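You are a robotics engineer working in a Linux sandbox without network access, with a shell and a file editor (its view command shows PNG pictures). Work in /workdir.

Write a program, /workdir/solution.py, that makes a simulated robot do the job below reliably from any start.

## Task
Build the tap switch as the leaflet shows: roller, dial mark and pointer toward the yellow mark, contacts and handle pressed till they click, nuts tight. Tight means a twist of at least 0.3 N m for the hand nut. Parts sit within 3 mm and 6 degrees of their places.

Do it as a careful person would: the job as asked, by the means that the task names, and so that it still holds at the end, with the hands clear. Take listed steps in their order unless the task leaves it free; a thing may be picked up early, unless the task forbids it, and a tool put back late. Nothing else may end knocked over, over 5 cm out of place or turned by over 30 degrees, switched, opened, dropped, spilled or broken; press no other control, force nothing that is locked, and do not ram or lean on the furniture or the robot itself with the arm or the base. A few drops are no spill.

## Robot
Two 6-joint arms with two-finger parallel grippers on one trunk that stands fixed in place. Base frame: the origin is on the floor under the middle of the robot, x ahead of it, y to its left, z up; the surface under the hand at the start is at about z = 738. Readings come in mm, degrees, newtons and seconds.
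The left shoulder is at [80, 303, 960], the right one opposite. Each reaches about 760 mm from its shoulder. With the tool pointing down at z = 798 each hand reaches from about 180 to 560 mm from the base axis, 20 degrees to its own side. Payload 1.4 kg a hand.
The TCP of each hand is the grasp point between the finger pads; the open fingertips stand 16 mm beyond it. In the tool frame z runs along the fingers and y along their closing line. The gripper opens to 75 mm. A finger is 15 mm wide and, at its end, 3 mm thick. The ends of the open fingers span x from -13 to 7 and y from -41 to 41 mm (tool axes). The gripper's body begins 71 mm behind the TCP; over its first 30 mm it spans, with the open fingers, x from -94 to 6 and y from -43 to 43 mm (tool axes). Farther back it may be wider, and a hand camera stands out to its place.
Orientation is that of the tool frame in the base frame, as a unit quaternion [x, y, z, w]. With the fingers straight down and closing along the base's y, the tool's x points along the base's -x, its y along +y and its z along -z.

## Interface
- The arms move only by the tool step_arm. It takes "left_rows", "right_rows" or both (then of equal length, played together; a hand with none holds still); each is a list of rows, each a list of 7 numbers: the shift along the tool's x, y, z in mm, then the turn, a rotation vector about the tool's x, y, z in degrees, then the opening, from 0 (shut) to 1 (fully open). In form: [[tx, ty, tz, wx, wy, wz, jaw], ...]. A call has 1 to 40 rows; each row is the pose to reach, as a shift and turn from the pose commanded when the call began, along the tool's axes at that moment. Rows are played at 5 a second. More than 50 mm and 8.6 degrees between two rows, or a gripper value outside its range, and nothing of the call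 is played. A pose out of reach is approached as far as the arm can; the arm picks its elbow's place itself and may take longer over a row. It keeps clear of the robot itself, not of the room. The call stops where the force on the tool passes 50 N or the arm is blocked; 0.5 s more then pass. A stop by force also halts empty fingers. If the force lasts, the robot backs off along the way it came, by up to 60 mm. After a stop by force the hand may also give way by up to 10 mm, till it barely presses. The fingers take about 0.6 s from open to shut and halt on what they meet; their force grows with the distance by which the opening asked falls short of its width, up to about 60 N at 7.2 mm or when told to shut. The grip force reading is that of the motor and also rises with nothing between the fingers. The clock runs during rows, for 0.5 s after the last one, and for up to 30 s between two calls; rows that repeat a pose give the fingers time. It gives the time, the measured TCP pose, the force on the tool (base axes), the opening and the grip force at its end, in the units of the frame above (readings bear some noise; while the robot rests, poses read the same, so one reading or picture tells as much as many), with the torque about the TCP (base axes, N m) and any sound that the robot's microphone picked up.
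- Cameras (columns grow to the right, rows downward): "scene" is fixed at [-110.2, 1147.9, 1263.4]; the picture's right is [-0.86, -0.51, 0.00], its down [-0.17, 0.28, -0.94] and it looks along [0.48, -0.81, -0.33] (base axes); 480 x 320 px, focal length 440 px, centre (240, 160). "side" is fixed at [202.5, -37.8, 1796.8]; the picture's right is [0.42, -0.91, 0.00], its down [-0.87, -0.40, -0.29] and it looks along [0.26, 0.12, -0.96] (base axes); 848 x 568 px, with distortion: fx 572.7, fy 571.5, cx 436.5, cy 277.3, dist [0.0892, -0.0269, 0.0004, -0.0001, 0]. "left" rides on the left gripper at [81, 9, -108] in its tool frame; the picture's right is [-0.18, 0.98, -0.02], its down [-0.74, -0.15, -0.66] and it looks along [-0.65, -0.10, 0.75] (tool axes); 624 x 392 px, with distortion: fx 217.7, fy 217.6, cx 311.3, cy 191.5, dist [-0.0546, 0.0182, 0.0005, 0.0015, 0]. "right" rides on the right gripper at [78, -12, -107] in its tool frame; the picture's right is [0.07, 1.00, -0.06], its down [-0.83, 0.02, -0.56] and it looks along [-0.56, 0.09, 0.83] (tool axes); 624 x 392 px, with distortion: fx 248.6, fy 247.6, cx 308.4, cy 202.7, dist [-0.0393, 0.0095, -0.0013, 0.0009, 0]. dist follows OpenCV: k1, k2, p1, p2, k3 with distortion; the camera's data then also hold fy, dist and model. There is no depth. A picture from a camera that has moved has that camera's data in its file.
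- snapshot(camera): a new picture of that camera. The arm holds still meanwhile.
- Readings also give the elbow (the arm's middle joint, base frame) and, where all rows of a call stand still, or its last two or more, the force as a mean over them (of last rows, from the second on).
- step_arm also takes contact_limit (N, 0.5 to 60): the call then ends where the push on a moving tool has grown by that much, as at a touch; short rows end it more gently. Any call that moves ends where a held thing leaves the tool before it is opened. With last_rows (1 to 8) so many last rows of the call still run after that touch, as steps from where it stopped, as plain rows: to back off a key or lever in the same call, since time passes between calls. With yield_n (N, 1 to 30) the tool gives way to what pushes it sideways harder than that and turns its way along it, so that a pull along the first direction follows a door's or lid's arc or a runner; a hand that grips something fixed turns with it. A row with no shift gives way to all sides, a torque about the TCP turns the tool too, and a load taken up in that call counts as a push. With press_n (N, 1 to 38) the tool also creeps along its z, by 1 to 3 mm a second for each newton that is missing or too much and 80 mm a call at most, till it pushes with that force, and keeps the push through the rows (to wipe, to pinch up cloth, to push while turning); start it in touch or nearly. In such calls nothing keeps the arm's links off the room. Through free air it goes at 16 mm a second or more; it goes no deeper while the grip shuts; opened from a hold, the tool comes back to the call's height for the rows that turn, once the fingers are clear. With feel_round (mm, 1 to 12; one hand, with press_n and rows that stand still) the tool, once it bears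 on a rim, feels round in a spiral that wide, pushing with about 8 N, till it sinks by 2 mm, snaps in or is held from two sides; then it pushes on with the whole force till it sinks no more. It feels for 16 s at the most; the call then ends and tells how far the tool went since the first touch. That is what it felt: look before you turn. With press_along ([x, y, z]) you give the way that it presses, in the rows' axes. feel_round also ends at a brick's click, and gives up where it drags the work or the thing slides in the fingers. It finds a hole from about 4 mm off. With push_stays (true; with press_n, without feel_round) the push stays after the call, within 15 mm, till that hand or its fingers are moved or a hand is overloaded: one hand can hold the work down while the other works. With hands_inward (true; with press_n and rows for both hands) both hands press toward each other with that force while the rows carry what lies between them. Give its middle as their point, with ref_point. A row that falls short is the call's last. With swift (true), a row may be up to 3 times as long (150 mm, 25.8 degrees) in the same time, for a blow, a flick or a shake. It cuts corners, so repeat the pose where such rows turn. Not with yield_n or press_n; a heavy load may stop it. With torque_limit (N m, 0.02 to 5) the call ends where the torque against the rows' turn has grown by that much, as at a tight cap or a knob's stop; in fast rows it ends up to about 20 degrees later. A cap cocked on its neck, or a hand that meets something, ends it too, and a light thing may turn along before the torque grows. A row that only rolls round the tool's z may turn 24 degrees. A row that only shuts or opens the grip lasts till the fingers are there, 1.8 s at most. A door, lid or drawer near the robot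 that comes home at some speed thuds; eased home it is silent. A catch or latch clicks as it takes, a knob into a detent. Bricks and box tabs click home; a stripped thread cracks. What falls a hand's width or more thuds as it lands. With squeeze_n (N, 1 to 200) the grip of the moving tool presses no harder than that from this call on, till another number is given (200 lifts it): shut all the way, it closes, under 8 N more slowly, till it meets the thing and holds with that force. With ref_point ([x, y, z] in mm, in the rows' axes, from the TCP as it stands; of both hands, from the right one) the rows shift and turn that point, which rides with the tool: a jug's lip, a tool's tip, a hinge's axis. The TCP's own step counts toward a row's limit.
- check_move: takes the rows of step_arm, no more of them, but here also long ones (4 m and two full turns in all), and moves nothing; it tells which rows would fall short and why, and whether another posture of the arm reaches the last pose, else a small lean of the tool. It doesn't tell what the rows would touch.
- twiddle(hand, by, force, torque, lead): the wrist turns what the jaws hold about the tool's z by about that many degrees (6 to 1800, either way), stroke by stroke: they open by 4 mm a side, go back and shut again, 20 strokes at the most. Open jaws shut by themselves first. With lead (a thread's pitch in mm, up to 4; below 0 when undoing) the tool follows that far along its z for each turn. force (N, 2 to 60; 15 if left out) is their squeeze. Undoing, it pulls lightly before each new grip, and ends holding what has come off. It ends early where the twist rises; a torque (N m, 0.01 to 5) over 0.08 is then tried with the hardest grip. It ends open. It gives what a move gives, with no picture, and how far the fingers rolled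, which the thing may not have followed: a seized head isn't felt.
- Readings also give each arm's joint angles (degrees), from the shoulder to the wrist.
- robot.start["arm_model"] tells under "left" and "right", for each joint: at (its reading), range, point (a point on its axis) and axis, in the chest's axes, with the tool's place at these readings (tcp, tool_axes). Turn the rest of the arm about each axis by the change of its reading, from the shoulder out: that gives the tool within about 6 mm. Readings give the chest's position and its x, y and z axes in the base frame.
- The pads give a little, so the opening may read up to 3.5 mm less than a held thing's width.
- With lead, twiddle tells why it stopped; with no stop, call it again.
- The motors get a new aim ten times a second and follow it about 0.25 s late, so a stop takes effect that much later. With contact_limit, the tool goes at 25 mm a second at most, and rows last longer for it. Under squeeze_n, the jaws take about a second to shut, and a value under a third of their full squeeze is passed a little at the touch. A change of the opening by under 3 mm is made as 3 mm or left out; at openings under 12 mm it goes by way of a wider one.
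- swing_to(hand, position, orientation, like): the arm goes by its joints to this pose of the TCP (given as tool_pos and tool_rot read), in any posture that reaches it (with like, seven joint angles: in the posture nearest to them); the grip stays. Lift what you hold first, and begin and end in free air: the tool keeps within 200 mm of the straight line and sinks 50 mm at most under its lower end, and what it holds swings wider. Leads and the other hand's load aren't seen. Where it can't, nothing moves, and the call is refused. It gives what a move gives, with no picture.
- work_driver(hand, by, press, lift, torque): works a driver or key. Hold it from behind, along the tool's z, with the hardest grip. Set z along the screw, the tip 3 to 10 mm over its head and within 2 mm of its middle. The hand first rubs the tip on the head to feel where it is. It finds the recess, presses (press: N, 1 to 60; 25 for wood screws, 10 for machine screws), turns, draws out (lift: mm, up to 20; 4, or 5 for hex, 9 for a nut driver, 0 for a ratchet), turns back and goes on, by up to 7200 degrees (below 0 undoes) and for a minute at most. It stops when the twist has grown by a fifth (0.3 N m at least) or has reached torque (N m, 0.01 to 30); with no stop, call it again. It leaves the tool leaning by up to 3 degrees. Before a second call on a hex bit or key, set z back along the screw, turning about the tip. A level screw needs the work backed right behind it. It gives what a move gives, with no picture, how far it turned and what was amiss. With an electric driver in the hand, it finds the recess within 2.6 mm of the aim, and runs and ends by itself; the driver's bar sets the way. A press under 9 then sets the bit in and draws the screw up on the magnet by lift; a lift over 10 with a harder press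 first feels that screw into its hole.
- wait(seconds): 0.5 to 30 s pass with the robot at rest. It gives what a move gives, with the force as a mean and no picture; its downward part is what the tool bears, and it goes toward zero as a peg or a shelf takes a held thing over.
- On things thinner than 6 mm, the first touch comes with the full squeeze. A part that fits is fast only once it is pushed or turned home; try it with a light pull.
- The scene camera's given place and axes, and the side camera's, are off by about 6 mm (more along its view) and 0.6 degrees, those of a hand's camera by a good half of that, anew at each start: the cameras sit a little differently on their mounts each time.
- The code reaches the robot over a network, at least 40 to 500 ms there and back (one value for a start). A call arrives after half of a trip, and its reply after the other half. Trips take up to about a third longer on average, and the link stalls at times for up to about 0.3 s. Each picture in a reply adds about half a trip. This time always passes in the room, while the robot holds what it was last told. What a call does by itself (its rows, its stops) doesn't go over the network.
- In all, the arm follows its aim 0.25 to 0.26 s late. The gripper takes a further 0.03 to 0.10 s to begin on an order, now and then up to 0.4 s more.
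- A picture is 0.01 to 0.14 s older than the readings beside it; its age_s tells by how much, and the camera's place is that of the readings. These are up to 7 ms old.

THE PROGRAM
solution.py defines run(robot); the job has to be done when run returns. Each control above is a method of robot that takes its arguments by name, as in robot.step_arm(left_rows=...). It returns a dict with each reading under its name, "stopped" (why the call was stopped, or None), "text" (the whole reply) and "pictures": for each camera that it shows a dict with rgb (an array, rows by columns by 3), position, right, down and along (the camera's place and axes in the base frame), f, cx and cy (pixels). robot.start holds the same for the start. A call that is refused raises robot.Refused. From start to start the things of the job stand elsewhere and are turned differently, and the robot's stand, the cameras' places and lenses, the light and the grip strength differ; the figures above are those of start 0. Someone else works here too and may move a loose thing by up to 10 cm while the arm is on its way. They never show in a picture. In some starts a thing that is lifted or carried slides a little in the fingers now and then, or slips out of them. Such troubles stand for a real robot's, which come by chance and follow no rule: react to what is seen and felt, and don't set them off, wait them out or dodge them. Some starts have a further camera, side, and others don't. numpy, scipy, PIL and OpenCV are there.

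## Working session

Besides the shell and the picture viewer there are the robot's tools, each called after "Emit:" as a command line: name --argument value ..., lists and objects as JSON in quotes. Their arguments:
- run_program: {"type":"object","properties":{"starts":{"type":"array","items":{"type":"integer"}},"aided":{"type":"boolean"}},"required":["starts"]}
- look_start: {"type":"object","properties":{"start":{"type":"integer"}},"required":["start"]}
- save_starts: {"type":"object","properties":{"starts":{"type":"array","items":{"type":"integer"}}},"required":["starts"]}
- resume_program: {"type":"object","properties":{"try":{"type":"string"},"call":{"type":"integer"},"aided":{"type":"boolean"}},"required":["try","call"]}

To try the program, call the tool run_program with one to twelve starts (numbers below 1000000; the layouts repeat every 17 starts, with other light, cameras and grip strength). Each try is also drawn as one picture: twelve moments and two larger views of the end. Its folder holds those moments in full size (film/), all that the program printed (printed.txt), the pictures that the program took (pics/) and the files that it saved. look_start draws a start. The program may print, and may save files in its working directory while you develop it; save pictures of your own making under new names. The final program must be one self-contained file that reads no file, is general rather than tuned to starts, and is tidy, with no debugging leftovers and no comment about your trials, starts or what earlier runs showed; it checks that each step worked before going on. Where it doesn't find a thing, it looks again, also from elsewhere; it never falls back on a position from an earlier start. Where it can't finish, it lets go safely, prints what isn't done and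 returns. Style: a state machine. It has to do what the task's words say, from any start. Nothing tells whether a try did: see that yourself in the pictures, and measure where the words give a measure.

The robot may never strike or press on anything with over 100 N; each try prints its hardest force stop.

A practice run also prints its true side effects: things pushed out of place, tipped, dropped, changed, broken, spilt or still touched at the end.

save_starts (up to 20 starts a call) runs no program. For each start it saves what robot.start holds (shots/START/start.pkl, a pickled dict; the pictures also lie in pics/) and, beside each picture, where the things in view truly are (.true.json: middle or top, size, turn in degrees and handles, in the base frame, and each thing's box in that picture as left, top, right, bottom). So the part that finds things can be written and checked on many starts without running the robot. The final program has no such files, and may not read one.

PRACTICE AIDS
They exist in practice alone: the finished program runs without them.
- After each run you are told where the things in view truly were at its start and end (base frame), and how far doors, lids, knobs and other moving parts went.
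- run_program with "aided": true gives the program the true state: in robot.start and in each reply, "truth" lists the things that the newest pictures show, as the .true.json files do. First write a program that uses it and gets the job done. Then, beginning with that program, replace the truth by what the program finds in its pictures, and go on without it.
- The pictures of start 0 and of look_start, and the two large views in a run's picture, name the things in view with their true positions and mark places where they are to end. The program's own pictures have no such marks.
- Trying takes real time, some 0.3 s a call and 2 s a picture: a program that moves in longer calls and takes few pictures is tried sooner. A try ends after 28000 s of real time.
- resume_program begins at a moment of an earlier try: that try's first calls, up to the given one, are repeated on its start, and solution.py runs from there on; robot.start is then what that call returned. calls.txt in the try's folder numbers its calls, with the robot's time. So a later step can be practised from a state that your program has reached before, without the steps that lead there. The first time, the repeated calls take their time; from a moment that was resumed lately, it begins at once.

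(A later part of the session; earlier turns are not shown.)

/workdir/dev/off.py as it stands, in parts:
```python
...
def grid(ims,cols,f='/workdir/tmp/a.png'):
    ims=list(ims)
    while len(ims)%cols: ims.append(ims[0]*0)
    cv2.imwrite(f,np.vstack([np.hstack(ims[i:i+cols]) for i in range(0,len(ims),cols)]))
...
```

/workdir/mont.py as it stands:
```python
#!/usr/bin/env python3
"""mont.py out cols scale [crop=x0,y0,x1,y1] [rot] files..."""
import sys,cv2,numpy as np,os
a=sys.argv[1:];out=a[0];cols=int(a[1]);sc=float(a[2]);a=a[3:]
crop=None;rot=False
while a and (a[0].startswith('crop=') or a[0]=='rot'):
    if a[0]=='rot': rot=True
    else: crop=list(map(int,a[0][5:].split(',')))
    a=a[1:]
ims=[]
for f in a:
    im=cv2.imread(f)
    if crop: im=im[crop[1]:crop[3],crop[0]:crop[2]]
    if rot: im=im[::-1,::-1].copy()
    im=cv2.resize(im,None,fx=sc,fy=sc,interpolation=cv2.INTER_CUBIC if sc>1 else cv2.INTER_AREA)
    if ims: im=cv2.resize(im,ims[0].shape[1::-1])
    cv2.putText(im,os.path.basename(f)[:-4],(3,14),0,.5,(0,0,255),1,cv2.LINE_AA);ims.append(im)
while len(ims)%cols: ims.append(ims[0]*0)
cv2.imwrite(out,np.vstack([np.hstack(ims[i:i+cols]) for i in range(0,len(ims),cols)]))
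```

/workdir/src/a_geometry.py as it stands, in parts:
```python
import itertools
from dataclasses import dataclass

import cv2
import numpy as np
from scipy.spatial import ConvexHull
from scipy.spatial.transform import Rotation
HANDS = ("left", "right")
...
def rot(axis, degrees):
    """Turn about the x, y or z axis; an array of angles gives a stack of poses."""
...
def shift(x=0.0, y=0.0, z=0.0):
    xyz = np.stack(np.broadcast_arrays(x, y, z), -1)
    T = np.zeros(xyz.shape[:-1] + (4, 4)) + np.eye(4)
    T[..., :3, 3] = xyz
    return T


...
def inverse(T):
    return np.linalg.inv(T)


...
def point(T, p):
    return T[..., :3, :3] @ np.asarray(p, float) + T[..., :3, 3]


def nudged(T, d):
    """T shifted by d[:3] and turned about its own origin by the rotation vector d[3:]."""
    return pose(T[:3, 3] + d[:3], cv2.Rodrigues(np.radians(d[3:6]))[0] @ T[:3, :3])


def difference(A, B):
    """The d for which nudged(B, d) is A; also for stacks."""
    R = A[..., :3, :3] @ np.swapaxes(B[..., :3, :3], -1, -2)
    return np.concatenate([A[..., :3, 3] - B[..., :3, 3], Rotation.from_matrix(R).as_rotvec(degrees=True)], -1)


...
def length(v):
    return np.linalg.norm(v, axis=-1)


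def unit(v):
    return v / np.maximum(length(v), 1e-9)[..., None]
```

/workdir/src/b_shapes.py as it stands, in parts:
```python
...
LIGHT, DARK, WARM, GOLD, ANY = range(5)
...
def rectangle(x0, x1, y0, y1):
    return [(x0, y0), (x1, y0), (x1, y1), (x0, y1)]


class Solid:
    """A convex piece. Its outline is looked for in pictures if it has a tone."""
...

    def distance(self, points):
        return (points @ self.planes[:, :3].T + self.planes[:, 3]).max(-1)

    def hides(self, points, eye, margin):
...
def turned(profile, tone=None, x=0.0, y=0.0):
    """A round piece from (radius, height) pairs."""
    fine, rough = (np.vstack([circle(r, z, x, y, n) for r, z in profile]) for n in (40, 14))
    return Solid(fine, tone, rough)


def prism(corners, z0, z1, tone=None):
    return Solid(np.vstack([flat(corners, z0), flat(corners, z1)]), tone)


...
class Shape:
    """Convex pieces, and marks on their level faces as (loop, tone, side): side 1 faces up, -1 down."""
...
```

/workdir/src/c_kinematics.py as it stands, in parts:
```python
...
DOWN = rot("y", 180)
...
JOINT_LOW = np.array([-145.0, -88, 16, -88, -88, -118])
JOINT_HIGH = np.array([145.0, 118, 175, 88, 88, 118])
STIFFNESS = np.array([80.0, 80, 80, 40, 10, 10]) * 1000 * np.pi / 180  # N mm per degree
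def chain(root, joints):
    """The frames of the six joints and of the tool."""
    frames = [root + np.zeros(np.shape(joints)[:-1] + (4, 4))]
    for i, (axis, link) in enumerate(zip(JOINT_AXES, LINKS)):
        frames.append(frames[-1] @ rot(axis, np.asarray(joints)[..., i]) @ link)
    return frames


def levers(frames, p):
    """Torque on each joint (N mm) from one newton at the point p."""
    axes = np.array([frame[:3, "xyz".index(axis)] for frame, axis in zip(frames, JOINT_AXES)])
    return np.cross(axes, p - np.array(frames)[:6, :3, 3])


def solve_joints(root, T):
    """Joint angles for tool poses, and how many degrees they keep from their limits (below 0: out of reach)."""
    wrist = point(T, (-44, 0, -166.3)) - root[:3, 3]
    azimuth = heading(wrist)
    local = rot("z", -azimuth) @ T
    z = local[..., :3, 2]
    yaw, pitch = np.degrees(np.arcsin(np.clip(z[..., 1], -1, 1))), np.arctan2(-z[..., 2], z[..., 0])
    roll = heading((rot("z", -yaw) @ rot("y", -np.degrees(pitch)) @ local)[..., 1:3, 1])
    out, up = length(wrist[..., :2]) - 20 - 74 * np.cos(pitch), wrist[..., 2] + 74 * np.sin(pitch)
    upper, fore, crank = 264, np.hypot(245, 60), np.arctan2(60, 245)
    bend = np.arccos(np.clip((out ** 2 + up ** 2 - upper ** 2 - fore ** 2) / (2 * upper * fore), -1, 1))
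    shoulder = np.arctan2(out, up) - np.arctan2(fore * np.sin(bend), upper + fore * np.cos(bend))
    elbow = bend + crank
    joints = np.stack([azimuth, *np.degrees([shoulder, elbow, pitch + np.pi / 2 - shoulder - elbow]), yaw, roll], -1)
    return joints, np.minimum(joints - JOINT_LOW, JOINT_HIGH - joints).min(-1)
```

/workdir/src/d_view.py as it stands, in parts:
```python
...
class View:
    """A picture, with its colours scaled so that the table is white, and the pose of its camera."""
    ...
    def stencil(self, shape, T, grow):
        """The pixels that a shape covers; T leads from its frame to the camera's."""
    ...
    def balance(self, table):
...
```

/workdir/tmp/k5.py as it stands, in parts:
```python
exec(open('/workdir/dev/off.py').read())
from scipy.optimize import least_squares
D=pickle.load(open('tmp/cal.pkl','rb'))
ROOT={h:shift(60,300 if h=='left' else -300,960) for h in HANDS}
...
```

Emit:
run_program --starts '[0]' --aided true

```text
start 0: the program ran to its end; ended at 73 s after 54 calls; force stops 0; side effects: the hand isn't clear of ts spacer0; picture: runs/009_start0/film.png
truly, at the start (base frame, mm): tap switch base middle [348.0, 56.0, 788.0], turned -5.0 degrees; rotor middle [444.0, 317.0, 774.0], turned 35.0 degrees; spacer middle [474.0, 206.0, 762.0], turned 33.0 degrees; spacer middle [651.0, 394.0, 762.0], turned -96.0 degrees; dial plate middle [620.0, -209.0, 757.0], turned -87.0 degrees; fixed contact middle [512.0, 30.0, 746.0], turned -24.0 degrees; fixed contact middle [593.0, 98.0, 746.0], turned 93.0 degrees; fixed contact middle [496.0, 265.0, 746.0], turned 99.0 degrees; fixed contact middle [761.0, -179.0, 746.0], turned 177.0 degrees; fixed contact middle [378.0, 303.0, 746.0], turned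 -84.0 degrees; fixed contact middle [445.0, 252.0, 746.0], turned 118.0 degrees; hand nut middle [316.0, -211.0, 748.0], turned -130.0 degrees; hand nut middle [478.0, 472.0, 748.0], turned 45.0 degrees; pointer handle middle [410.0, -286.0, 751.0], turned -3.0 degrees
truly, at the end (base frame, mm): tap switch base middle [348.0, 56.0, 788.0], turned -5.0 degrees; rotor middle [433.0, 331.0, 774.0], turned 30.0 degrees; spacer middle [474.0, 206.0, 762.0], turned 33.0 degrees; spacer middle [651.0, 394.0, 762.0], turned -96.0 degrees; dial plate middle [620.0, -209.0, 757.0], turned -87.0 degrees; fixed contact middle [512.0, 30.0, 746.0], turned -24.0 degrees; fixed contact middle [593.0, 98.0, 746.0], turned 93.0 degrees; fixed contact middle [496.0, 265.0, 746.0], turned 99.0 degrees; fixed contact middle [761.0, -179.0, 746.0], turned 177.0 degrees; fixed contact middle [378.0, 303.0, 746.0], turned -84.0 degrees; fixed contact middle [445.0, 252.0, 746.0], turned 118.0 degrees; hand nut middle [316.0, -211.0, 748.0], turned -130.0 degrees; hand nut middle [478.0, 472.0, 748.0], turned 45.0 degrees; pointer handle middle [410.0, -286.0, 751.0], turned -3.0 degrees; leaflet middle [781.0, 104.0, 879.0], turned -90.0 degrees
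```

```bash
cd /workdir && python - <<'EOF'
import pickle,numpy as np,glob
np.set_printoptions(precision=2,suppress=True,linewidth=200,formatter={'float':lambda x:'%d'%round(10*x)})
f=sorted(glob.glob('runs/*_start0/log.pkl'))[-1];print(f)
for t,d,m,ts in pickle.load(open(f,'rb')): print(t,'%.1f'%d[0],m[0]-d,m[1]-d)
EOF
```

```text
runs/009_start0/log.pkl
ramp 0.0 [1 0 2 3 0 4] [0 -3 -2 3 -2 2]
ramp 0.2 [1 -2 0 -1 -2 0] [-1 -3 -1 0 -2 0]
ramp 0.4 [0 -2 0 0 -3 -1] [-3 0 0 0 -1 -2]
ramp 0.6 [-1 0 -2 -1 -1 -1] [0 -3 -1 -2 -4 0]
ramp 0.8 [1 -2 2 -1 -3 -2] [-1 -4 2 -3 -1 -1]
ramp 1.0 [-2 -2 0 -1 -2 0] [-1 -2 0 -3 -2 1]
ramp 1.2 [-1 -1 0 1 -4 0] [0 -3 0 -2 -3 1]
ramp 1.4 [-1 -1 -1 -1 -2 0] [-1 -4 1 -2 -2 0]
ramp 1.6 [-2 -2 -3 2 0 0] [-1 -3 1 2 -1 1]
ramp 1.4 [-1 2 -6 6 1 1] [0 -1 2 2 1 2]
ramp 1.2 [0 4 -2 2 1 3] [1 1 0 2 1 3]
ramp 1.0 [1 4 2 0 2 1] [2 3 0 3 -1 2]
ramp 0.8 [2 4 0 2 0 2] [1 3 -1 3 1 0]
ramp 0.6 [1 4 1 1 2 1] [-1 3 0 0 2 -2]
ramp 0.4 [1 6 0 3 0 2] [1 5 -1 4 1 2]
ramp 0.2 [2 6 1 1 0 2] [-1 5 -1 2 2 -1]
ramp 0.0 [3 2 1 -1 1 3] [1 2 0 0 -1 1]
ramp -0.2 [2 4 1 1 3 2] [0 3 -2 4 1 0]
ramp -0.4 [2 4 2 0 1 3] [-1 3 -3 3 1 -1]
ramp -0.6 [1 0 6 -5 2 2] [-1 5 -3 5 2 -1]
ramp -0.8 [3 0 7 -5 0 3] [0 3 1 -1 -1 1]
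ramp -1.0 [1 2 3 0 3 4] [-1 4 -1 4 2 -1]
ramp -1.2 [2 3 5 -3 1 4] [0 3 -1 2 2 -1]
ramp -1.4 [2 3 3 -1 -1 4] [1 5 -3 4 -2 1]
ramp -1.6 [1 4 -2 3 1 3] [-1 4 -2 4 1 -1]
ramp -1.4 [0 3 0 -1 0 2] [0 1 -3 1 -1 -2]
ramp -1.2 [0 0 2 -3 0 -1] [-1 -1 -4 2 -1 -2]
ramp -1.0 [0 0 -2 0 -2 -1] [-4 -3 -3 0 1 -3]
ramp -0.8 [-2 -1 1 -1 -1 -1] [-3 -2 -2 1 -1 -3]
ramp -0.6 [-3 -2 3 -1 0 -1] [-4 -3 -2 0 -1 -1]
ramp -0.4 [-2 -3 1 -1 -3 0] [-4 -4 1 -1 -2 -2]
ramp -0.2 [-2 -3 3 -1 -1 -1] [-5 -2 0 0 3 -3]
ramp -0.0 [-1 -4 6 -4 -3 0] [-5 -4 0 -2 1 -2]
hold 0.0 [-1 -3 6 -4 -3 0] [-5 -4 0 -2 1 -2]
hold 0.0 [-1 -3 6 -4 -3 0] [-5 -4 0 -2 1 -2]
hold 0.0 [-1 -3 6 -4 -3 0] [-5 -4 0 -2 1 -2]
far 3.0 [2 -1 -4 -3 -2 -1] [-2 -7 -6 9 -3 -3]
slow 0.0 [2 4 2 0 0 4] [-1 3 -3 5 3 0]
far -3.0 [0 2 5 0 3 1] [0 6 -2 4 0 3]
slow -0.0 [0 -2 2 -1 -3 -1] [-4 -1 3 -5 0 -1]
far 3.0 [2 -3 -1 2 -2 -1] [-4 -1 -5 2 -1 -2]
slow 0.0 [2 7 1 0 0 0] [3 1 1 1 0 2]
far -3.0 [1 9 -2 0 1 1] [-1 -6 7 5 2 1]
slow -0.0 [-1 3 -5 4 -2 -1] [-2 -4 3 -4 -4 -1]
dither 0.1 [0 0 1 -3 -1 0] [-1 -3 5 -1 1 0]
dither 0.1 [0 4 -2 -3 0 -1] [-2 -2 1 3 2 0]
dither 0.4 [1 -2 7 -6 0 -3] [0 0 5 -5 -1 -2]
dither -0.2 [2 3 -11 8 -2 2] [-3 0 -1 6 1 -1]
dither 0.1 [-1 6 -4 1 -2 1] [-1 -3 0 -1 0 1]
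dither 0.2 [0 6 -1 -3 0 0] [0 -1 -1 2 1 1]
dither -0.0 [2 1 2 -2 -1 2] [1 2 1 -1 -1 1]
dither 0.1 [0 -1 2 -1 2 -2] [-1 4 -3 2 1 0]
```

```bash
cd /workdir
python - <<'EOF'
import re
p='/workdir/src/b_shapes.py';s=open(p).read()
s=s.replace('''    def distance(self, points):
        return (points @ self.planes[:, :3].T + self.planes[:, 3]).max(-1)
''','''    def skin(self, step):
        """Points about a step apart on the surface."""
        n = int(4 * self.radius / step) + 1
        mix = np.array([(i, j, n - i - j) for i in range(n + 1) for j in range(n + 1 - i)]) / n
        points = np.vstack([self.corners, *(mix @ self.corners[ConvexHull(self.corners).simplices])])
        return points[np.unique(np.round(points / step), axis=0, return_index=True)[1]]
''')
open(p,'w').write(s)
p='/workdir/src/a_geometry.py';s=open(p).read()
s=s.replace("from dataclasses import dataclass\n","from dataclasses import dataclass\nfrom functools import lru_cache\n").replace("from scipy.spatial import ConvexHull","from scipy.optimize import least_squares\nfrom scipy.spatial import ConvexHull")
s+='''

def between(A, B, count):
    """Poses in even steps from A (left out) to B."""
    return np.array([nudged(A, difference(B, A) * (i + 1) / count) for i in range(count)])
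'''
open(p,'w').write(s)
EOF
cat > src/e_arm.py <<'EOF'


# ---------------------------------------------------------------- an arm

FULL_OPENING = 75.0
PINCH = np.array([0.0, 0.0, 11.0])  # where the pads hold, in the tool's frame
FRICTION_LAG = np.array([0.1, 0.28, 0.08, 0.1, 0.12, 0.12])  # degrees by which a moving joint trails
# How far the mount, the joints and the tool may be from where the motors reckon them.
ERROR_SPREAD = np.r_[10, 10, 6, 0.6, 0.6, 0.6, 0.3, 0.7, 0.7, 3, 2, 2.5, 1, 1, 2.5, 0.25, 0.25, 0.25]
EYE_SPREAD = np.r_[3.5, 3.5, 4, 0.35, 0.35, 0.35]


class Setback(Exception):
    """A step did not work and has to be planned anew."""


@lru_cache(64)
def gripper(width):
    heel, knuckle, root = (-67.9, 2.1, -58), (5.8, 7.5, -12.5), (6.1, 2.1, -53.4)
    tip = [(5.6, 0.1, 14.5), (-7, 0.1, 14.3), (5.6, 2.8, 14.5), knuckle, root, heel]
    back = [(5.8, 1, -12.5), knuckle, (6.1, 24.4, -53.4), root, (-30, 6, -58)]
    fingers = [Solid((np.array(piece) + (0, width / 2, 0)) * (1, side, 1), DARK)
               for side in (1, -1) for piece in (tip, back)]
    span = max(width / 2 + 28, 45)
    return Shape(fingers + [prism(rectangle(-30, 9, -span, span), -75, -51),
                            prism(rectangle(-94, 8, -span, span), -101, -62),
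                            turned([(32, -101), (32, -140)], x=-44)])


class Arm:
    """An arm with its camera. Poses are true ones; `errors` tells how the motors' readings differ from them."""

    def __init__(self, robot, hand):
        self.robot, self.hand, self.side = robot, hand, 1 if hand == "left" else -1
        self.mount = shift(*robot.start["chest position"]) @ shift(60, 300 * self.side)
        self.errors = np.zeros(len(ERROR_SPREAD))
        self.take(robot.start)
        self.aim, self.jaw = self.reading, FULL_OPENING
        self.eye = inverse(self.reading) @ View(robot.start["pictures"][hand]).pose

    def take(self, reply):
        q, side = reply[f"{self.hand}_joint angles"], self.side
        self.joints = np.array([-side * q[0], q[1], q[3], q[4], side * (q[5] - 90), -side * q[6]])
        turn = Rotation.from_quat(reply[f"{self.hand}_tool_rot"]).as_matrix()
        self.reading = pose(reply[f"{self.hand}_tool_pos"], turn)
        self.rounding = inverse(chain(self.mount, self.joints)[-1]) @ self.reading
        self.width = reply[f"{self.hand}_width"]
        return reply

    def forward(self, joints, errors):
        return chain(nudged(self.mount, errors[:6]), joints + errors[6:12])[-1] @ nudged(np.eye(4), errors[12:])

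    @property
    def pose(self):
        return self.forward(self.joints, self.errors) @ self.rounding

    def solve(self, T):
        """Motor angles for tool poses, and how many degrees they keep from their limits (below 0: out of reach)."""
        flange = T @ inverse(nudged(np.eye(4), self.errors[12:]))
        true = solve_joints(nudged(self.mount, self.errors[:6]), flange)
        joints = true - self.errors[6:12]
        return joints, np.minimum(np.minimum(true, joints) - JOINT_LOW, JOINT_HIGH - joints).min(-1)

    @lru_cache(16)
    def cloud(self, width):
        """Points on the gripper and its camera."""
        camera = Solid(self.eye[:3, 3] + 25 * unit(np.array(list(itertools.product((-1, 0, 1), repeat=3)))))
        return np.vstack([solid.skin(9 if solid.tone else 14) for solid in gripper(width).solids[:-1] + [camera]])

    def play(self, aims, **options):
        """Commands poses, as the motors reckon them, one row each; steps that are too long are divided."""
        rows = [self.aim]
        for aim in aims:
            step = difference(aim, rows[-1])
            rows += list(between(rows[-1], aim, int(max(length(step[:3]) / 48, length(step[3:]) / 8.4)) + 1))
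        for i in range(1, len(rows), 40):
            batch = np.array(rows[i:i + 40])
            steps = difference(inverse(self.aim) @ batch, np.eye(4))
            table = np.column_stack([steps, np.full(len(steps), self.jaw / FULL_OPENING)]).round(4).tolist()
            reply = self.take(self.robot.step_arm(**{f"{self.hand}_rows": table}, **options))
            self.aim = self.reading if reply["stopped"] else batch[-1]
            if reply["stopped"]:
                break
        return reply

    def follow(self, poses, force=(0, 0, 0), trim=0.0, **options):
        """Moves through poses, leading the soft joints so that the tool also exerts the force (N)."""
        targets = self.solve(np.array(poses))[0]
        aims, before, lead = [], self.joints, np.zeros(6)
        for joints, push in zip(targets, np.broadcast_to(force, (len(targets), 3))):
            frames = chain(self.mount, joints)
            lead = np.clip(lead + 2 * (joints - before), -FRICTION_LAG, FRICTION_LAG)
            aims.append(joints + lead + trim + levers(frames, point(frames[-1], PINCH)) @ push / STIFFNESS)
            before = joints
        return self.play(chain(self.mount, np.clip(aims, JOINT_LOW, JOINT_HIGH))[-1], **options)

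    def line(self, T, speed=100, **options):
        """Moves straight to a pose at so many mm a second."""
        count = int(length(T[:3, 3] - self.pose[:3, 3]) * 5 / speed) + 1
        return self.follow([*between(self.pose, T, count), T], **options)

    def settle(self, T, tolerance, tries=4):
        """Corrects what friction has left between the tool and a pose."""
        trim = np.zeros(6)
        for _ in range(tries):
            if length((T[:3, 3] - self.pose[:3, 3]) / tolerance) < 1:
                break
            trim += 0.5 * (self.solve(T)[0] - self.solve(self.pose)[0])
            self.follow([T], trim=np.clip(trim, -1.5, 1.5))

    def swing(self, T):
        """Commands a nearby pose outright, so that the aim is known again after the robot has moved by itself."""
        aim = chain(self.mount, self.solve(T)[0])[-1]
        turn = Rotation.from_matrix(aim[:3, :3]).as_quat()
        try:
            self.take(self.robot.swing_to(hand=self.hand, position=aim[:3, 3].tolist(), orientation=turn.tolist()))
            self.aim = aim
        except self.robot.Refused:
            self.aim = self.reading

    def grip(self, opening, **options):
        self.jaw = min(opening, FULL_OPENING)
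        return self.play([self.aim] * 2, **options)

    def look(self, table):
        view = View(self.robot.snapshot(camera=self.hand)["pictures"][self.hand])
        view.arm, view.joints, view.rounding = self, self.joints, self.rounding
        view.pose = self.pose @ self.eye
        view.free = 1 - view.stencil(gripper(round(self.width)), inverse(self.eye), 2)
        view.balance(table)
        return view

    def find_eye(self, table):
        """Finds the camera's true place on the hand from the fingers' outline."""
        self.grip(50)
        view, given = self.look(table), self.eye
        view.free[:] = 1
        sight = (view, lambda d: inverse(nudged(given, d)), ())
        found = fit(gripper(self.width), [sight], EYE_SPREAD, slide=22, reaches=(6, 4, 2.5, 1.5))
        if found.score > 0.6:
            self.eye = nudged(given, found.values)
        return found.score > 0.6
EOF
python - <<'EOF'
p='/workdir/src/c_kinematics.py';s=open(p).read()
s=s.replace('''    """Joint angles for tool poses, and how many degrees they keep from their limits (below 0: out of reach)."""
    wrist = point(T, (-44, 0, -166.3)) - root[:3, 3]
''','''    """Joint angles for tool poses; for a pose that is too far the elbow comes out straight."""
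    T = inverse(root) @ T
    wrist = point(T, (-44, 0, -166.3))
''').replace('''    joints = np.stack([azimuth''','''    return np.stack([azimuth''').replace('''    return joints, np.minimum(joints - JOINT_LOW, JOINT_HIGH - joints).min(-1)
''','')
open(p,'w').write(s)
EOF
cat > dev/exp6.py <<'EOF'
import pickle
def run(robot):
    log=[];arms=[Arm(robot,h) for h in HANDS];table=738
    b=[t for t in robot.start['truth'] if 'base' in t['name']][0];c=np.array(b['centre']);c[2]=b['foot_top_z'][0]+27
    def go(a,T):
        q0=a.joints;q,m=a.solve(T)
        if m<0: print('unreachable',T[:3,3]);return False
        n=int(abs(q-q0).max()/7)+2
        a.follow([*a.forward(np.linspace(q0,q,n)[1:],a.errors),T,T]);return True
    def snap(a,tag,r0):
        r=robot.snapshot(camera=a.hand);log.append((tag,a.hand,r['pictures'][a.hand],a.joints,a.reading,a.width,r['truth']))
    park=lambda a:shift(230,a.side*480,960)@rot('z',a.side*45)@DOWN
    for a in arms: a.swing(park(a))
    for a in arms:
        go(a,shift(330,a.side*300,900)@rot('y',10)@DOWN);print(a.find_eye(table));snap(a,'eye',0);a.jaw=75
        for x,y,z,t in((300,380,1000,0),(430,380,1000,15),(560,360,980,25),(540,110,980,25),(430,130,1000,15),(300,130,1000,0)):
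            if go(a,shift(x,a.side*y,z)@rot('y',-t)@DOWN): snap(a,'survey',0)
        Ts=np.array([rot('z',y)@rot('y',-t)@rot('x',s)@DOWN@shift(*(-a.eye[:3,3]-d*np.array([-.27,0,.96]))) for y in range(0,360,15) for t in(-30,-15,0,15,30) for s in(-20,0,20) for d in(260,320)])
        Ts=shift(*c)@Ts;q,m=a.solve(Ts);ok=(m>10)&(Ts[:,2,3]>c[2]+125)&(Ts[:,1,3]*a.side>-200)&(Ts[:,0,3]>240)&(Ts[:,0,3]<600);Ts,q=Ts[ok],q[ok];ch=[a.joints];print(len(q))
        for i in range(7):
            j=np.argmax(np.min([length((q-x)*[1,1,1,2,2,.5]) for x in ch],0));ch.append(q[j]);go(a,Ts[j]);snap(a,'cal',0)
        go(a,park(a))
    pickle.dump((robot.start,log),open('log.pkl','wb'))
EOF
cat src/*.py dev/exp6.py > solution.py
```

```text
(no output)
```

Emit:
run_program --starts '[18,2,3,8,10,15]' --aided true

```text
start 18: the program ran to its end; ended at 110 s after 66 calls; force stops 0; side effects: none; picture: runs/010_start18/film.png
truly, at the start (base frame, mm): tap switch base middle [540.0, -12.0, 793.0], turned -91.0 degrees; rotor middle [528.0, 187.0, 780.0], turned 167.0 degrees; spacer middle [382.0, 35.0, 769.0], turned -157.0 degrees; spacer middle [605.0, 271.0, 769.0], turned 79.0 degrees; dial plate middle [652.0, -269.0, 766.0], turned -84.0 degrees; fixed contact middle [613.0, 102.0, 755.0], turned 141.0 degrees; fixed contact middle [317.0, 227.0, 755.0], turned 0.0 degrees; fixed contact middle [431.0, 171.0, 755.0], turned -30.0 degrees; fixed contact middle [693.0, 97.0, 755.0], turned 146.0 degrees; fixed contact middle [547.0, 125.0, 755.0], turned -4.0 degrees; fixed contact middle [484.0, 240.0, 755.0], turned 3.0 degrees; hand nut middle [553.0, -248.0, 757.0], turned 156.0 degrees; hand nut middle [422.0, -99.0, 757.0], turned 15.0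 degrees; pointer handle middle [381.0, -22.0, 760.0], turned -166.0 degrees
truly, at the end (base frame, mm): tap switch base middle [540.0, -12.0, 793.0], turned -91.0 degrees; rotor middle [528.0, 187.0, 780.0], turned 167.0 degrees; spacer middle [382.0, 35.0, 769.0], turned -157.0 degrees; spacer middle [605.0, 271.0, 769.0], turned 79.0 degrees; dial plate middle [652.0, -269.0, 766.0], turned -84.0 degrees; fixed contact middle [613.0, 102.0, 755.0], turned 141.0 degrees; fixed contact middle [317.0, 227.0, 755.0], turned 0.0 degrees; fixed contact middle [431.0, 171.0, 755.0], turned -30.0 degrees; fixed contact middle [693.0, 97.0, 755.0], turned 146.0 degrees; fixed contact middle [547.0, 125.0, 755.0], turned -4.0 degrees; fixed contact middle [484.0, 240.0, 755.0], turned 3.0 degrees; hand nut middle [553.0, -248.0, 757.0], turned 156.0 degrees; hand nut middle [422.0, -99.0, 757.0], turned 15.0 degrees; pointer handle middle [381.0, -22.0, 760.0], turned -166.0 degrees
True
79
True
89

start 2: the program ran to its end; ended at 128 s after 65 calls; force stops 0; side effects: none; picture: runs/010_start2/film.png
truly, at the start (base frame, mm): tap switch base middle [539.0, -63.0, 781.0], turned -109.0 degrees; rotor middle [412.0, 217.0, 768.0], turned 58.0 degrees; spacer middle [405.0, 97.0, 757.0], turned 156.0 degrees; spacer middle [528.0, 157.0, 757.0], turned -156.0 degrees; dial plate middle [590.0, -295.0, 752.0], turned -91.0 degrees; fixed contact middle [414.0, 12.0, 741.0], turned 16.0 degrees; fixed contact middle [610.0, 87.0, 741.0], turned -142.0 degrees; fixed contact middle [451.0, 260.0, 741.0], turned 106.0 degrees; fixed contact middle [523.0, 280.0, 741.0], turned -122.0 degrees; fixed contact middle [565.0, 216.0, 741.0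], turned 92.0 degrees; fixed contact middle [462.0, 374.0, 741.0], turned 152.0 degrees; hand nut middle [395.0, 279.0, 744.0], turned -36.0 degrees; hand nut middle [378.0, -65.0, 744.0], turned 3.0 degrees; pointer handle middle [410.0, -292.0, 747.0], turned 130.0 degrees
truly, at the end (base frame, mm): tap switch base middle [539.0, -63.0, 781.0], turned -109.0 degrees; rotor middle [412.0, 217.0, 768.0], turned 58.0 degrees; spacer middle [405.0, 97.0, 757.0], turned 156.0 degrees; spacer middle [528.0, 157.0, 757.0], turned -156.0 degrees; dial plate middle [590.0, -295.0, 752.0], turned -91.0 degrees; fixed contact middle [414.0, 12.0, 741.0], turned 16.0 degrees; fixed contact middle [610.0, 87.0, 741.0], turned -142.0 degrees; fixed contact middle [451.0, 260.0, 741.0], turned 106.0 degrees; fixed contact middle [523.0, 280.0, 741.0], turned -122.0 degrees; fixed contact middle [565.0, 216.0, 741.0], turned 92.0 degrees; fixed contact middle [462.0, 374.0, 741.0], turned 152.0 degrees; hand nut middle [395.0, 279.0, 744.0], turned -36.0 degrees; hand nut middle [378.0, -65.0, 744.0], turned 3.0 degrees; pointer handle middle [410.0, -292.0, 747.0], turned 130.0 degrees
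True
64
True
108

start 3: the program crashed; ended at 98 s after 50 calls; force stops 0; side effects: none; picture: runs/010_start3/film.png
truly, at the start (base frame, mm): tap switch base middle [576.0, 246.0, 776.0], turned -92.0 degrees; rotor middle [482.0, 408.0, 764.0], turned 97.0 degrees; spacer middle [614.0, 382.0, 752.0], turned -177.0 degrees; spacer middle [499.0, -73.0, 752.0], turned 135.0 degrees; dial plate middle [687.0, -111.0, 749.0], turned -87.0 degrees; fixed contact middle [568.0, -187.0, 738.0], turned 70.0 degrees; fixed contact middle [469.0, 359.0, 738.0], turned 55.0 degrees; fixed contact middle [655.0, 420.0, 738.0], turned -37.0 degrees; fixed contact middle [610.0, -66.0, 738.0], turned 10.0 degrees; fixed contact middle [531.0, 397.0, 738.0], turned -85.0 degrees; fixed contact middle [504.0, -200.0, 738.0], turned -55.0 degrees; hand nut middle [520.0, 443.0, 740.0], turned 66.0 degrees; hand nut middle [395.0, 407.0, 740.0], turned 166.0 degrees; pointer handle middle [380.0, 72.0, 743.0], turned 56.0 degrees
truly, at the end (base frame, mm): tap switch base middle [576.0, 246.0, 776.0], turned -92.0 degrees; rotor middle [482.0, 408.0, 764.0], turned 97.0 degrees; spacer middle [614.0, 382.0, 752.0], turned -177.0 degrees; spacer middle [499.0, -73.0, 752.0], turned 135.0 degrees; dial plate middle [687.0, -111.0, 749.0], turned -87.0 degrees; fixed contact middle [568.0, -187.0, 738.0], turned 70.0 degrees; fixed contact middle [469.0, 359.0, 738.0], turned 55.0 degrees; fixed contact middle [655.0, 420.0, 738.0], turned -37.0 degrees; fixed contact middle [610.0, -66.0, 738.0], turned 10.0 degrees; fixed contact middle [531.0, 397.0, 738.0], turned -85.0 degrees; fixed contact middle [504.0, -200.0, 738.0], turned -55.0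 degrees; hand nut middle [520.0, 443.0, 740.0], turned 66.0 degrees; hand nut middle [395.0, 407.0, 740.0], turned 166.0 degrees; pointer handle middle [380.0, 72.0, 743.0], turned 56.0 degrees
True
118
True
0
Traceback (most recent call last):
  File "solution.py", line 570, in run
    j=np.argmax(np.min([length((q-x)*[1,1,1,2,2,.5]) for x in ch],0));ch.append(q[j]);go(a,Ts[j]);snap(a,'cal',0)
ValueError: attempt to get argmax of an empty sequence

start 8: the program ran to its end; ended at 128 s after 65 calls; force stops 0; side effects: none; picture: runs/010_start8/film.png
truly, at the start (base frame, mm): tap switch base middle [551.0, 75.0, 782.0], turned -74.0 degrees; rotor middle [443.0, 299.0, 771.0], turned 127.0 degrees; spacer middle [351.0, 31.0, 760.0], turned 36.0 degrees; spacer middle [508.0, 510.0, 760.0], turned -125.0 degrees; dial plate middle [604.0, -147.0, 757.0], turned -104.0 degrees; fixed contact middle [455.0, 467.0, 746.0], turned 36.0 degrees; fixed contact middle [461.0, -69.0, 746.0], turned 106.0 degrees; fixed contact middle [385.0, 174.0, 746.0], turned -174.0 degrees; fixed contact middle [439.0, 376.0, 746.0], turned -55.0 degrees; fixed contact middle [383.0, -204.0, 746.0], turned 93.0 degrees; fixed contact middle [596.0, 290.0, 746.0], turned 75.0 degrees; hand nut middle [466.0, 405.0, 748.0], turned 178.0 degrees; hand nut middle [511.0, 401.0, 748.0], turned -95.0 degrees; pointer handle middle [744.0, -101.0, 751.0], turned -152.0 degrees
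truly, at the end (base frame, mm): tap switch base middle [551.0, 75.0, 782.0], turned -74.0 degrees; rotor middle [443.0, 299.0, 771.0], turned 127.0 degrees; spacer middle [351.0, 31.0, 760.0], turned 36.0 degrees; spacer middle [508.0, 510.0, 760.0], turned -125.0 degrees; dial plate middle [604.0, -147.0, 757.0], turned -104.0 degrees; fixed contact middle [455.0, 467.0, 746.0], turned 36.0 degrees; fixed contact middle [461.0, -69.0, 746.0], turned 106.0 degrees; fixed contact middle [385.0, 174.0, 746.0], turned -174.0 degrees; fixed contact middle [439.0, 376.0, 746.0], turned -55.0 degrees; fixed contact middle [383.0, -204.0, 746.0], turned 93.0 degrees; fixed contact middle [596.0, 290.0, 746.0], turned 75.0 degrees; hand nut middle [466.0, 405.0, 748.0], turned 178.0 degrees; hand nut middle [511.0, 401.0, 748.0], turned -95.0 degrees; pointer handle middle [744.0, -101.0, 751.0], turned -152.0 degrees
True
99
True
63

start 10: the program ran to its end; ended at 107 s after 64 calls; force stops 0; side effects: none; picture: runs/010_start10/film.png
truly, at the start (base frame, mm): tap switch base middle [652.0, -41.0, 793.0], turned -103.0 degrees; rotor middle [582.0, 204.0, 779.0], turned 9.0 degrees; spacer middle [444.0, -332.0, 767.0], turned -2.0 degrees; spacer middle [491.0, 209.0, 767.0], turned -126.0 degrees; dial plate middle [702.0, -303.0, 762.0], turned -77.0 degrees; fixed contact middle [490.0, -106.0, 751.0], turned -25.0 degrees; fixed contact middle [435.0, -180.0, 751.0], turned 19.0 degrees; fixed contact middle [616.0, 162.0, 751.0], turned 113.0 degrees; fixed contact middle [719.0, 131.0, 751.0], turned -155.0 degrees; fixed contact middle [396.0, -391.0, 751.0], turned -94.0 degrees; fixed contact middle [540.0, 28.0, 751.0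], turned 173.0 degrees; hand nut middle [463.0, 95.0, 753.0], turned -34.0 degrees; hand nut middle [479.0, 257.0, 753.0], turned -141.0 degrees; pointer handle middle [567.0, -341.0, 756.0], turned 65.0 degrees
truly, at the end (base frame, mm): tap switch base middle [652.0, -41.0, 793.0], turned -103.0 degrees; rotor middle [582.0, 204.0, 779.0], turned 9.0 degrees; spacer middle [444.0, -332.0, 767.0], turned -2.0 degrees; spacer middle [491.0, 209.0, 767.0], turned -126.0 degrees; dial plate middle [702.0, -303.0, 762.0], turned -77.0 degrees; fixed contact middle [490.0, -106.0, 751.0], turned -25.0 degrees; fixed contact middle [435.0, -180.0, 751.0], turned 19.0 degrees; fixed contact middle [616.0, 162.0, 751.0], turned 113.0 degrees; fixed contact middle [719.0, 131.0, 751.0], turned -155.0 degrees; fixed contact middle [396.0, -391.0, 751.0], turned -94.0 degrees; fixed contact middle [540.0, 28.0, 751.0], turned 173.0 degrees; hand nut middle [463.0, 95.0, 753.0], turned -34.0 degrees; hand nut middle [479.0, 257.0, 753.0], turned -141.0 degrees; pointer handle middle [567.0, -341.0, 756.0], turned 65.0 degrees
True
12
True
23

start 15: the program ran to its end; ended at 139 s after 66 calls; force stops 0; side effects: none; picture: runs/010_start15/film.png
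truly, at the start (base frame, mm): tap switch base middle [567.0, -27.0, 790.0], turned 51.0 degrees; rotor middle [451.0, 252.0, 778.0], turned -140.0 degrees; spacer middle [360.0, 90.0, 767.0], turned -174.0 degrees; spacer middle [459.0, -308.0, 767.0], turned 111.0 degrees; dial plate middle [632.0, -251.0, 763.0], turned -87.0 degrees; fixed contact middle [513.0, 177.0, 752.0], turned -87.0 degrees; fixed contact middle [353.0, 44.0, 752.0], turned 142.0 degrees; fixed contact middle [539.0, -257.0, 752.0], turned -59.0 degrees; fixed contact middle [581.0, 223.0, 752.0], turned 107.0 degrees; fixed contact middle [398.0, 197.0, 752.0], turned -43.0 degrees; fixed contact middle [732.0, 330.0, 752.0], turned -143.0 degrees; hand nut middle [555.0, 265.0, 754.0], turned -175.0 degrees; hand nut middle [641.0, 254.0, 754.0], turned 106.0 degrees; pointer handle middle [440.0, -186.0, 757.0], turned 23.0 degrees
truly, at the end (base frame, mm): tap switch base middle [567.0, -27.0, 790.0], turned 51.0 degrees; rotor middle [451.0, 252.0, 778.0], turned -140.0 degrees; spacer middle [360.0, 90.0, 767.0], turned -174.0 degrees; spacer middle [459.0, -308.0, 767.0], turned 111.0 degrees; dial plate middle [632.0, -251.0, 763.0], turned -87.0 degrees; fixed contact middle [513.0, 177.0, 752.0], turned -87.0 degrees; fixed contact middle [353.0, 44.0, 752.0], turned 142.0 degrees; fixed contact middle [539.0, -257.0, 752.0], turned -59.0 degrees; fixed contact middle [581.0, 223.0, 752.0], turned 107.0 degrees; fixed contact middle [398.0, 197.0, 752.0], turned -43.0 degrees; fixed contact middle [732.0, 330.0, 752.0], turned -143.0 degrees; hand nut middle [555.0, 265.0, 754.0], turned -175.0 degrees; hand nut middle [641.0, 254.0, 754.0], turned 106.0 degrees; pointer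 handle middle [440.0, -186.0, 757.0], turned 23.0 degrees
True
72
True
83
```

```bash
cd /workdir; ls runs | tail -6; cat runs/010_start2/calls.txt | cut -c1-150 | tail -5
```

```text
010_start10
010_start15
010_start18
010_start2
010_start3
010_start8
61 118.0 s step_arm
62 118.1 s snapshot
63 121.9 s step_arm
64 122.0 s snapshot
65 127.5 s step_arm
```

```bash
cd /workdir/runs/010_start15/pics && /workdir/mont.py /workdir/tmp/a.png 3 1 rot $(ls *.png | grep -v ^000 | sed -n '3,8p;18,23p')
```

```text
(no output)
```

View /workdir/tmp/a.png

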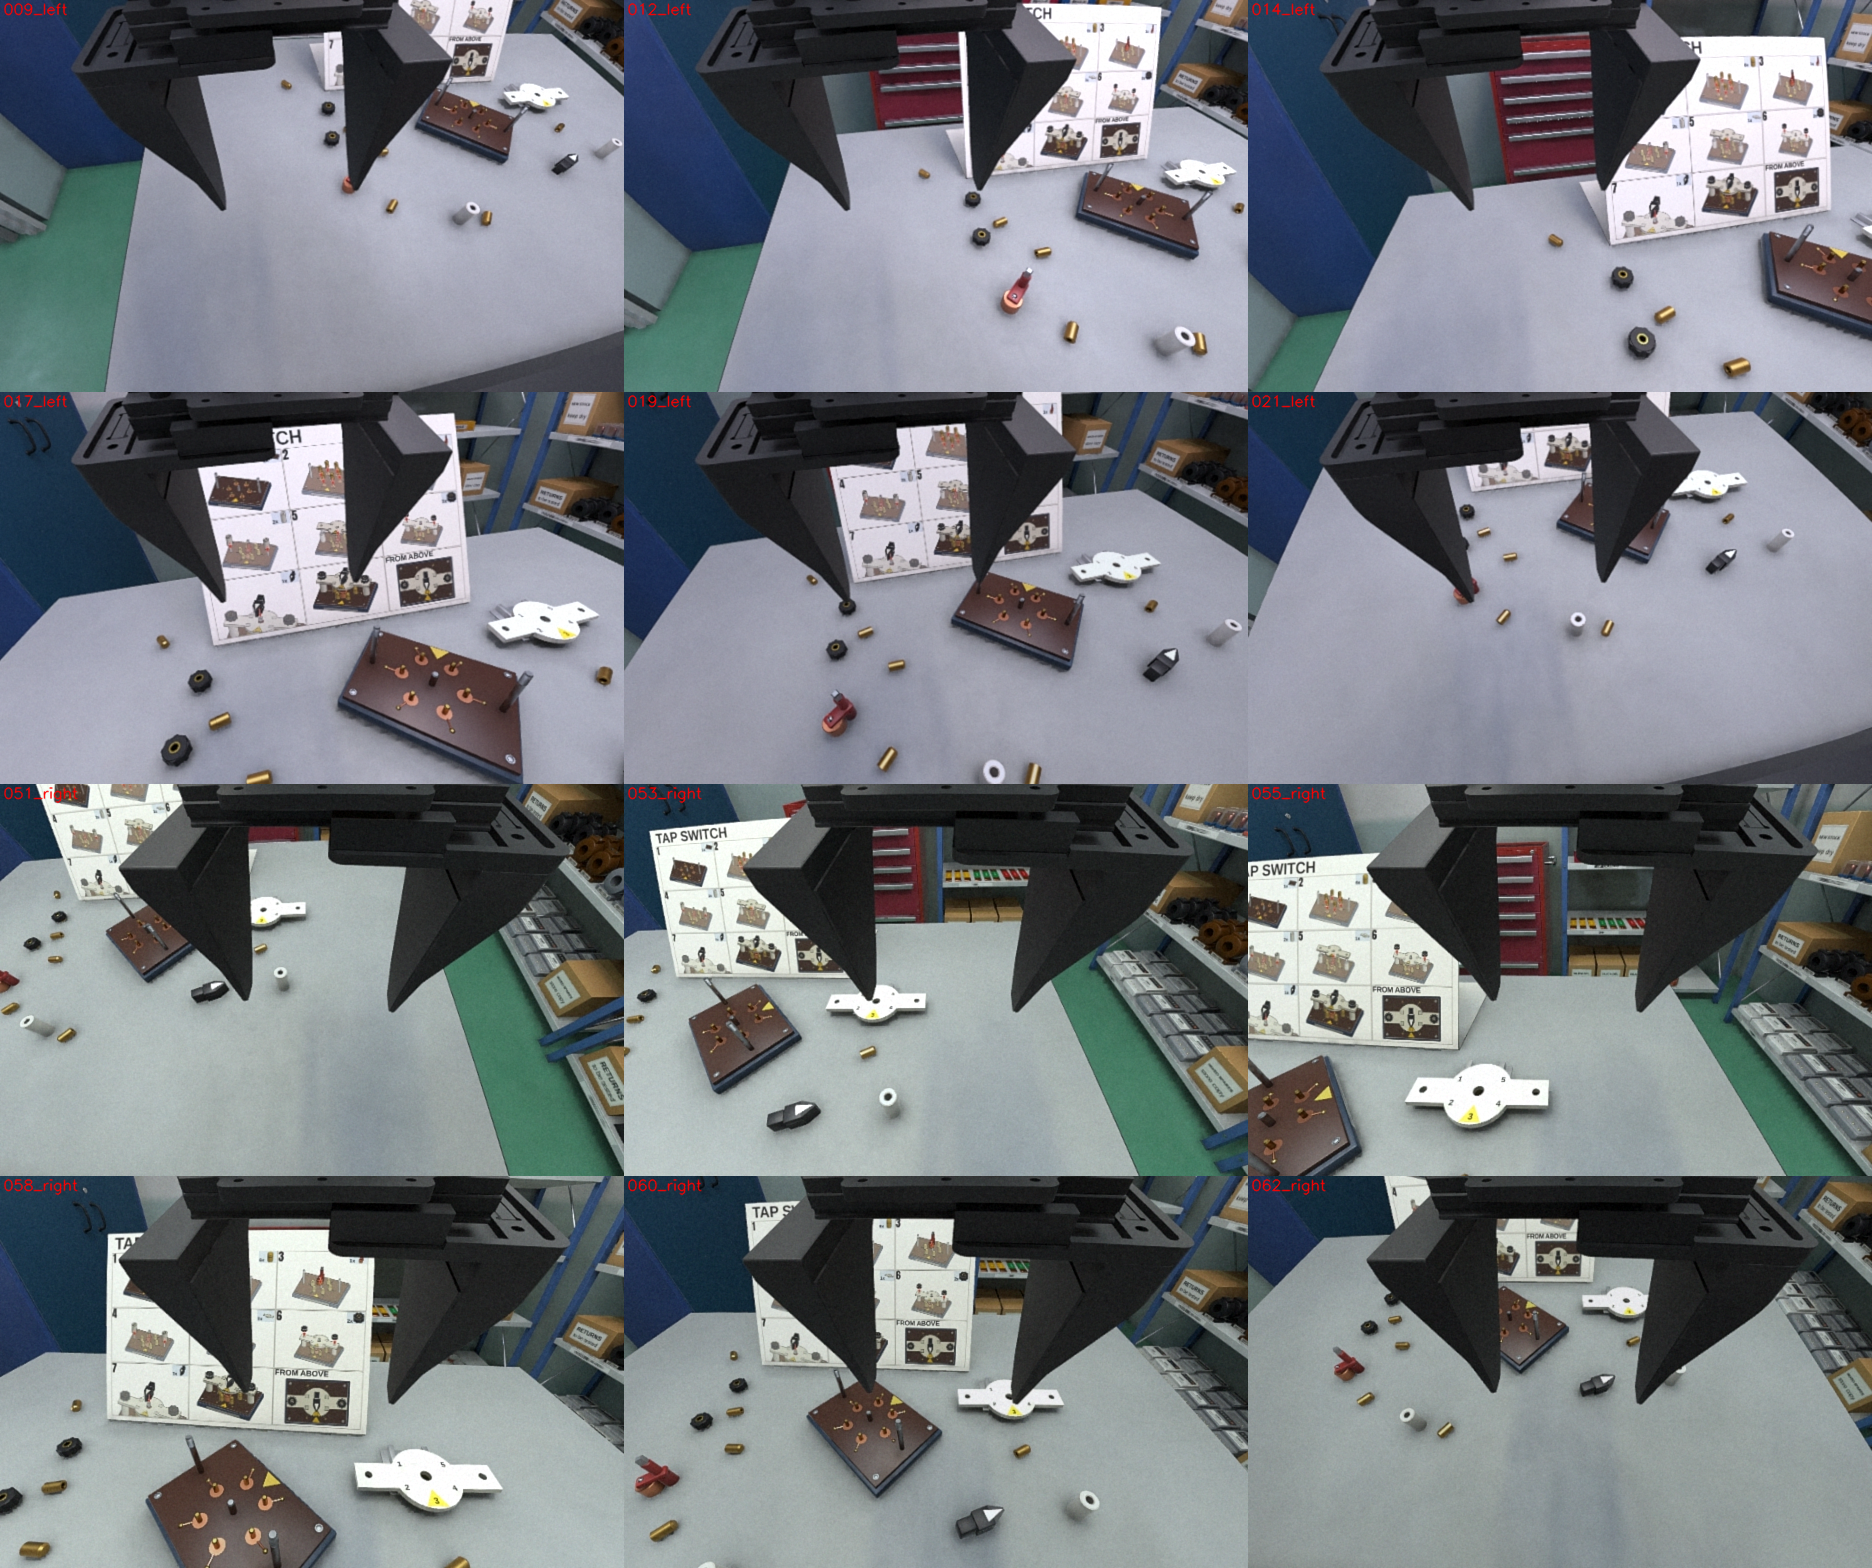

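```bash
cd /workdir && cat > tmp/crops.py <<'EOF'
exec(open('/workdir/dev/off.py').read())
C={}
def add(rgb,truth):
    for t in truth:
        if 'box' not in t: continue
        b=np.array(t['box']);c=(b[:2]+b[2:])/2;r=(b[2:]-b[:2]).max()*.6
        if b[0]<3 or b[1]<3 or b[2]>620 or b[3]>185: continue
        k=115/r;C.setdefault(t['name'],[]).append((r,cv2.warpAffine((255*(rgb/255)**.7).astype(np.uint8)[:,:,::-1].copy(),np.array([[-k,0,115+k*c[0]],[0,-k,115+k*c[1]]]),(230,230),flags=cv2.INTER_CUBIC)))
for run in ['004_start0','007_start0','007_start4','007_start11','007_start14']:
    for n,k,r in pickle.load(open(f'runs/{run}/log.pkl','rb'))[1]:
        if n=='snapshot': add(r['pictures'][k['camera']]['rgb'],r['truth'])
for f in glob.glob('runs/010*/log.pkl'):
    for x in pickle.load(open(f,'rb'))[1]: add(x[2]['rgb'],x[6])
grid([im for n in ['rotor','pointer handle','hand nut','spacer','fixed contact','dial plate'] for r,im in sorted(C[n],key=lambda x:-x[0])[:8]],8)
EOF
python tmp/crops.py
```

```text
Traceback (most recent call last):
  File "/workdir/tmp/crops.py", line 14, in <module>
    grid([im for n in ['rotor','pointer handle','hand nut','spacer','fixed contact','dial plate'] for r,im in sorted(C[n],key=lambda x:-x[0])[:8]],8)
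                                                                                                                     ~^^^
KeyError: 'rotor'
```

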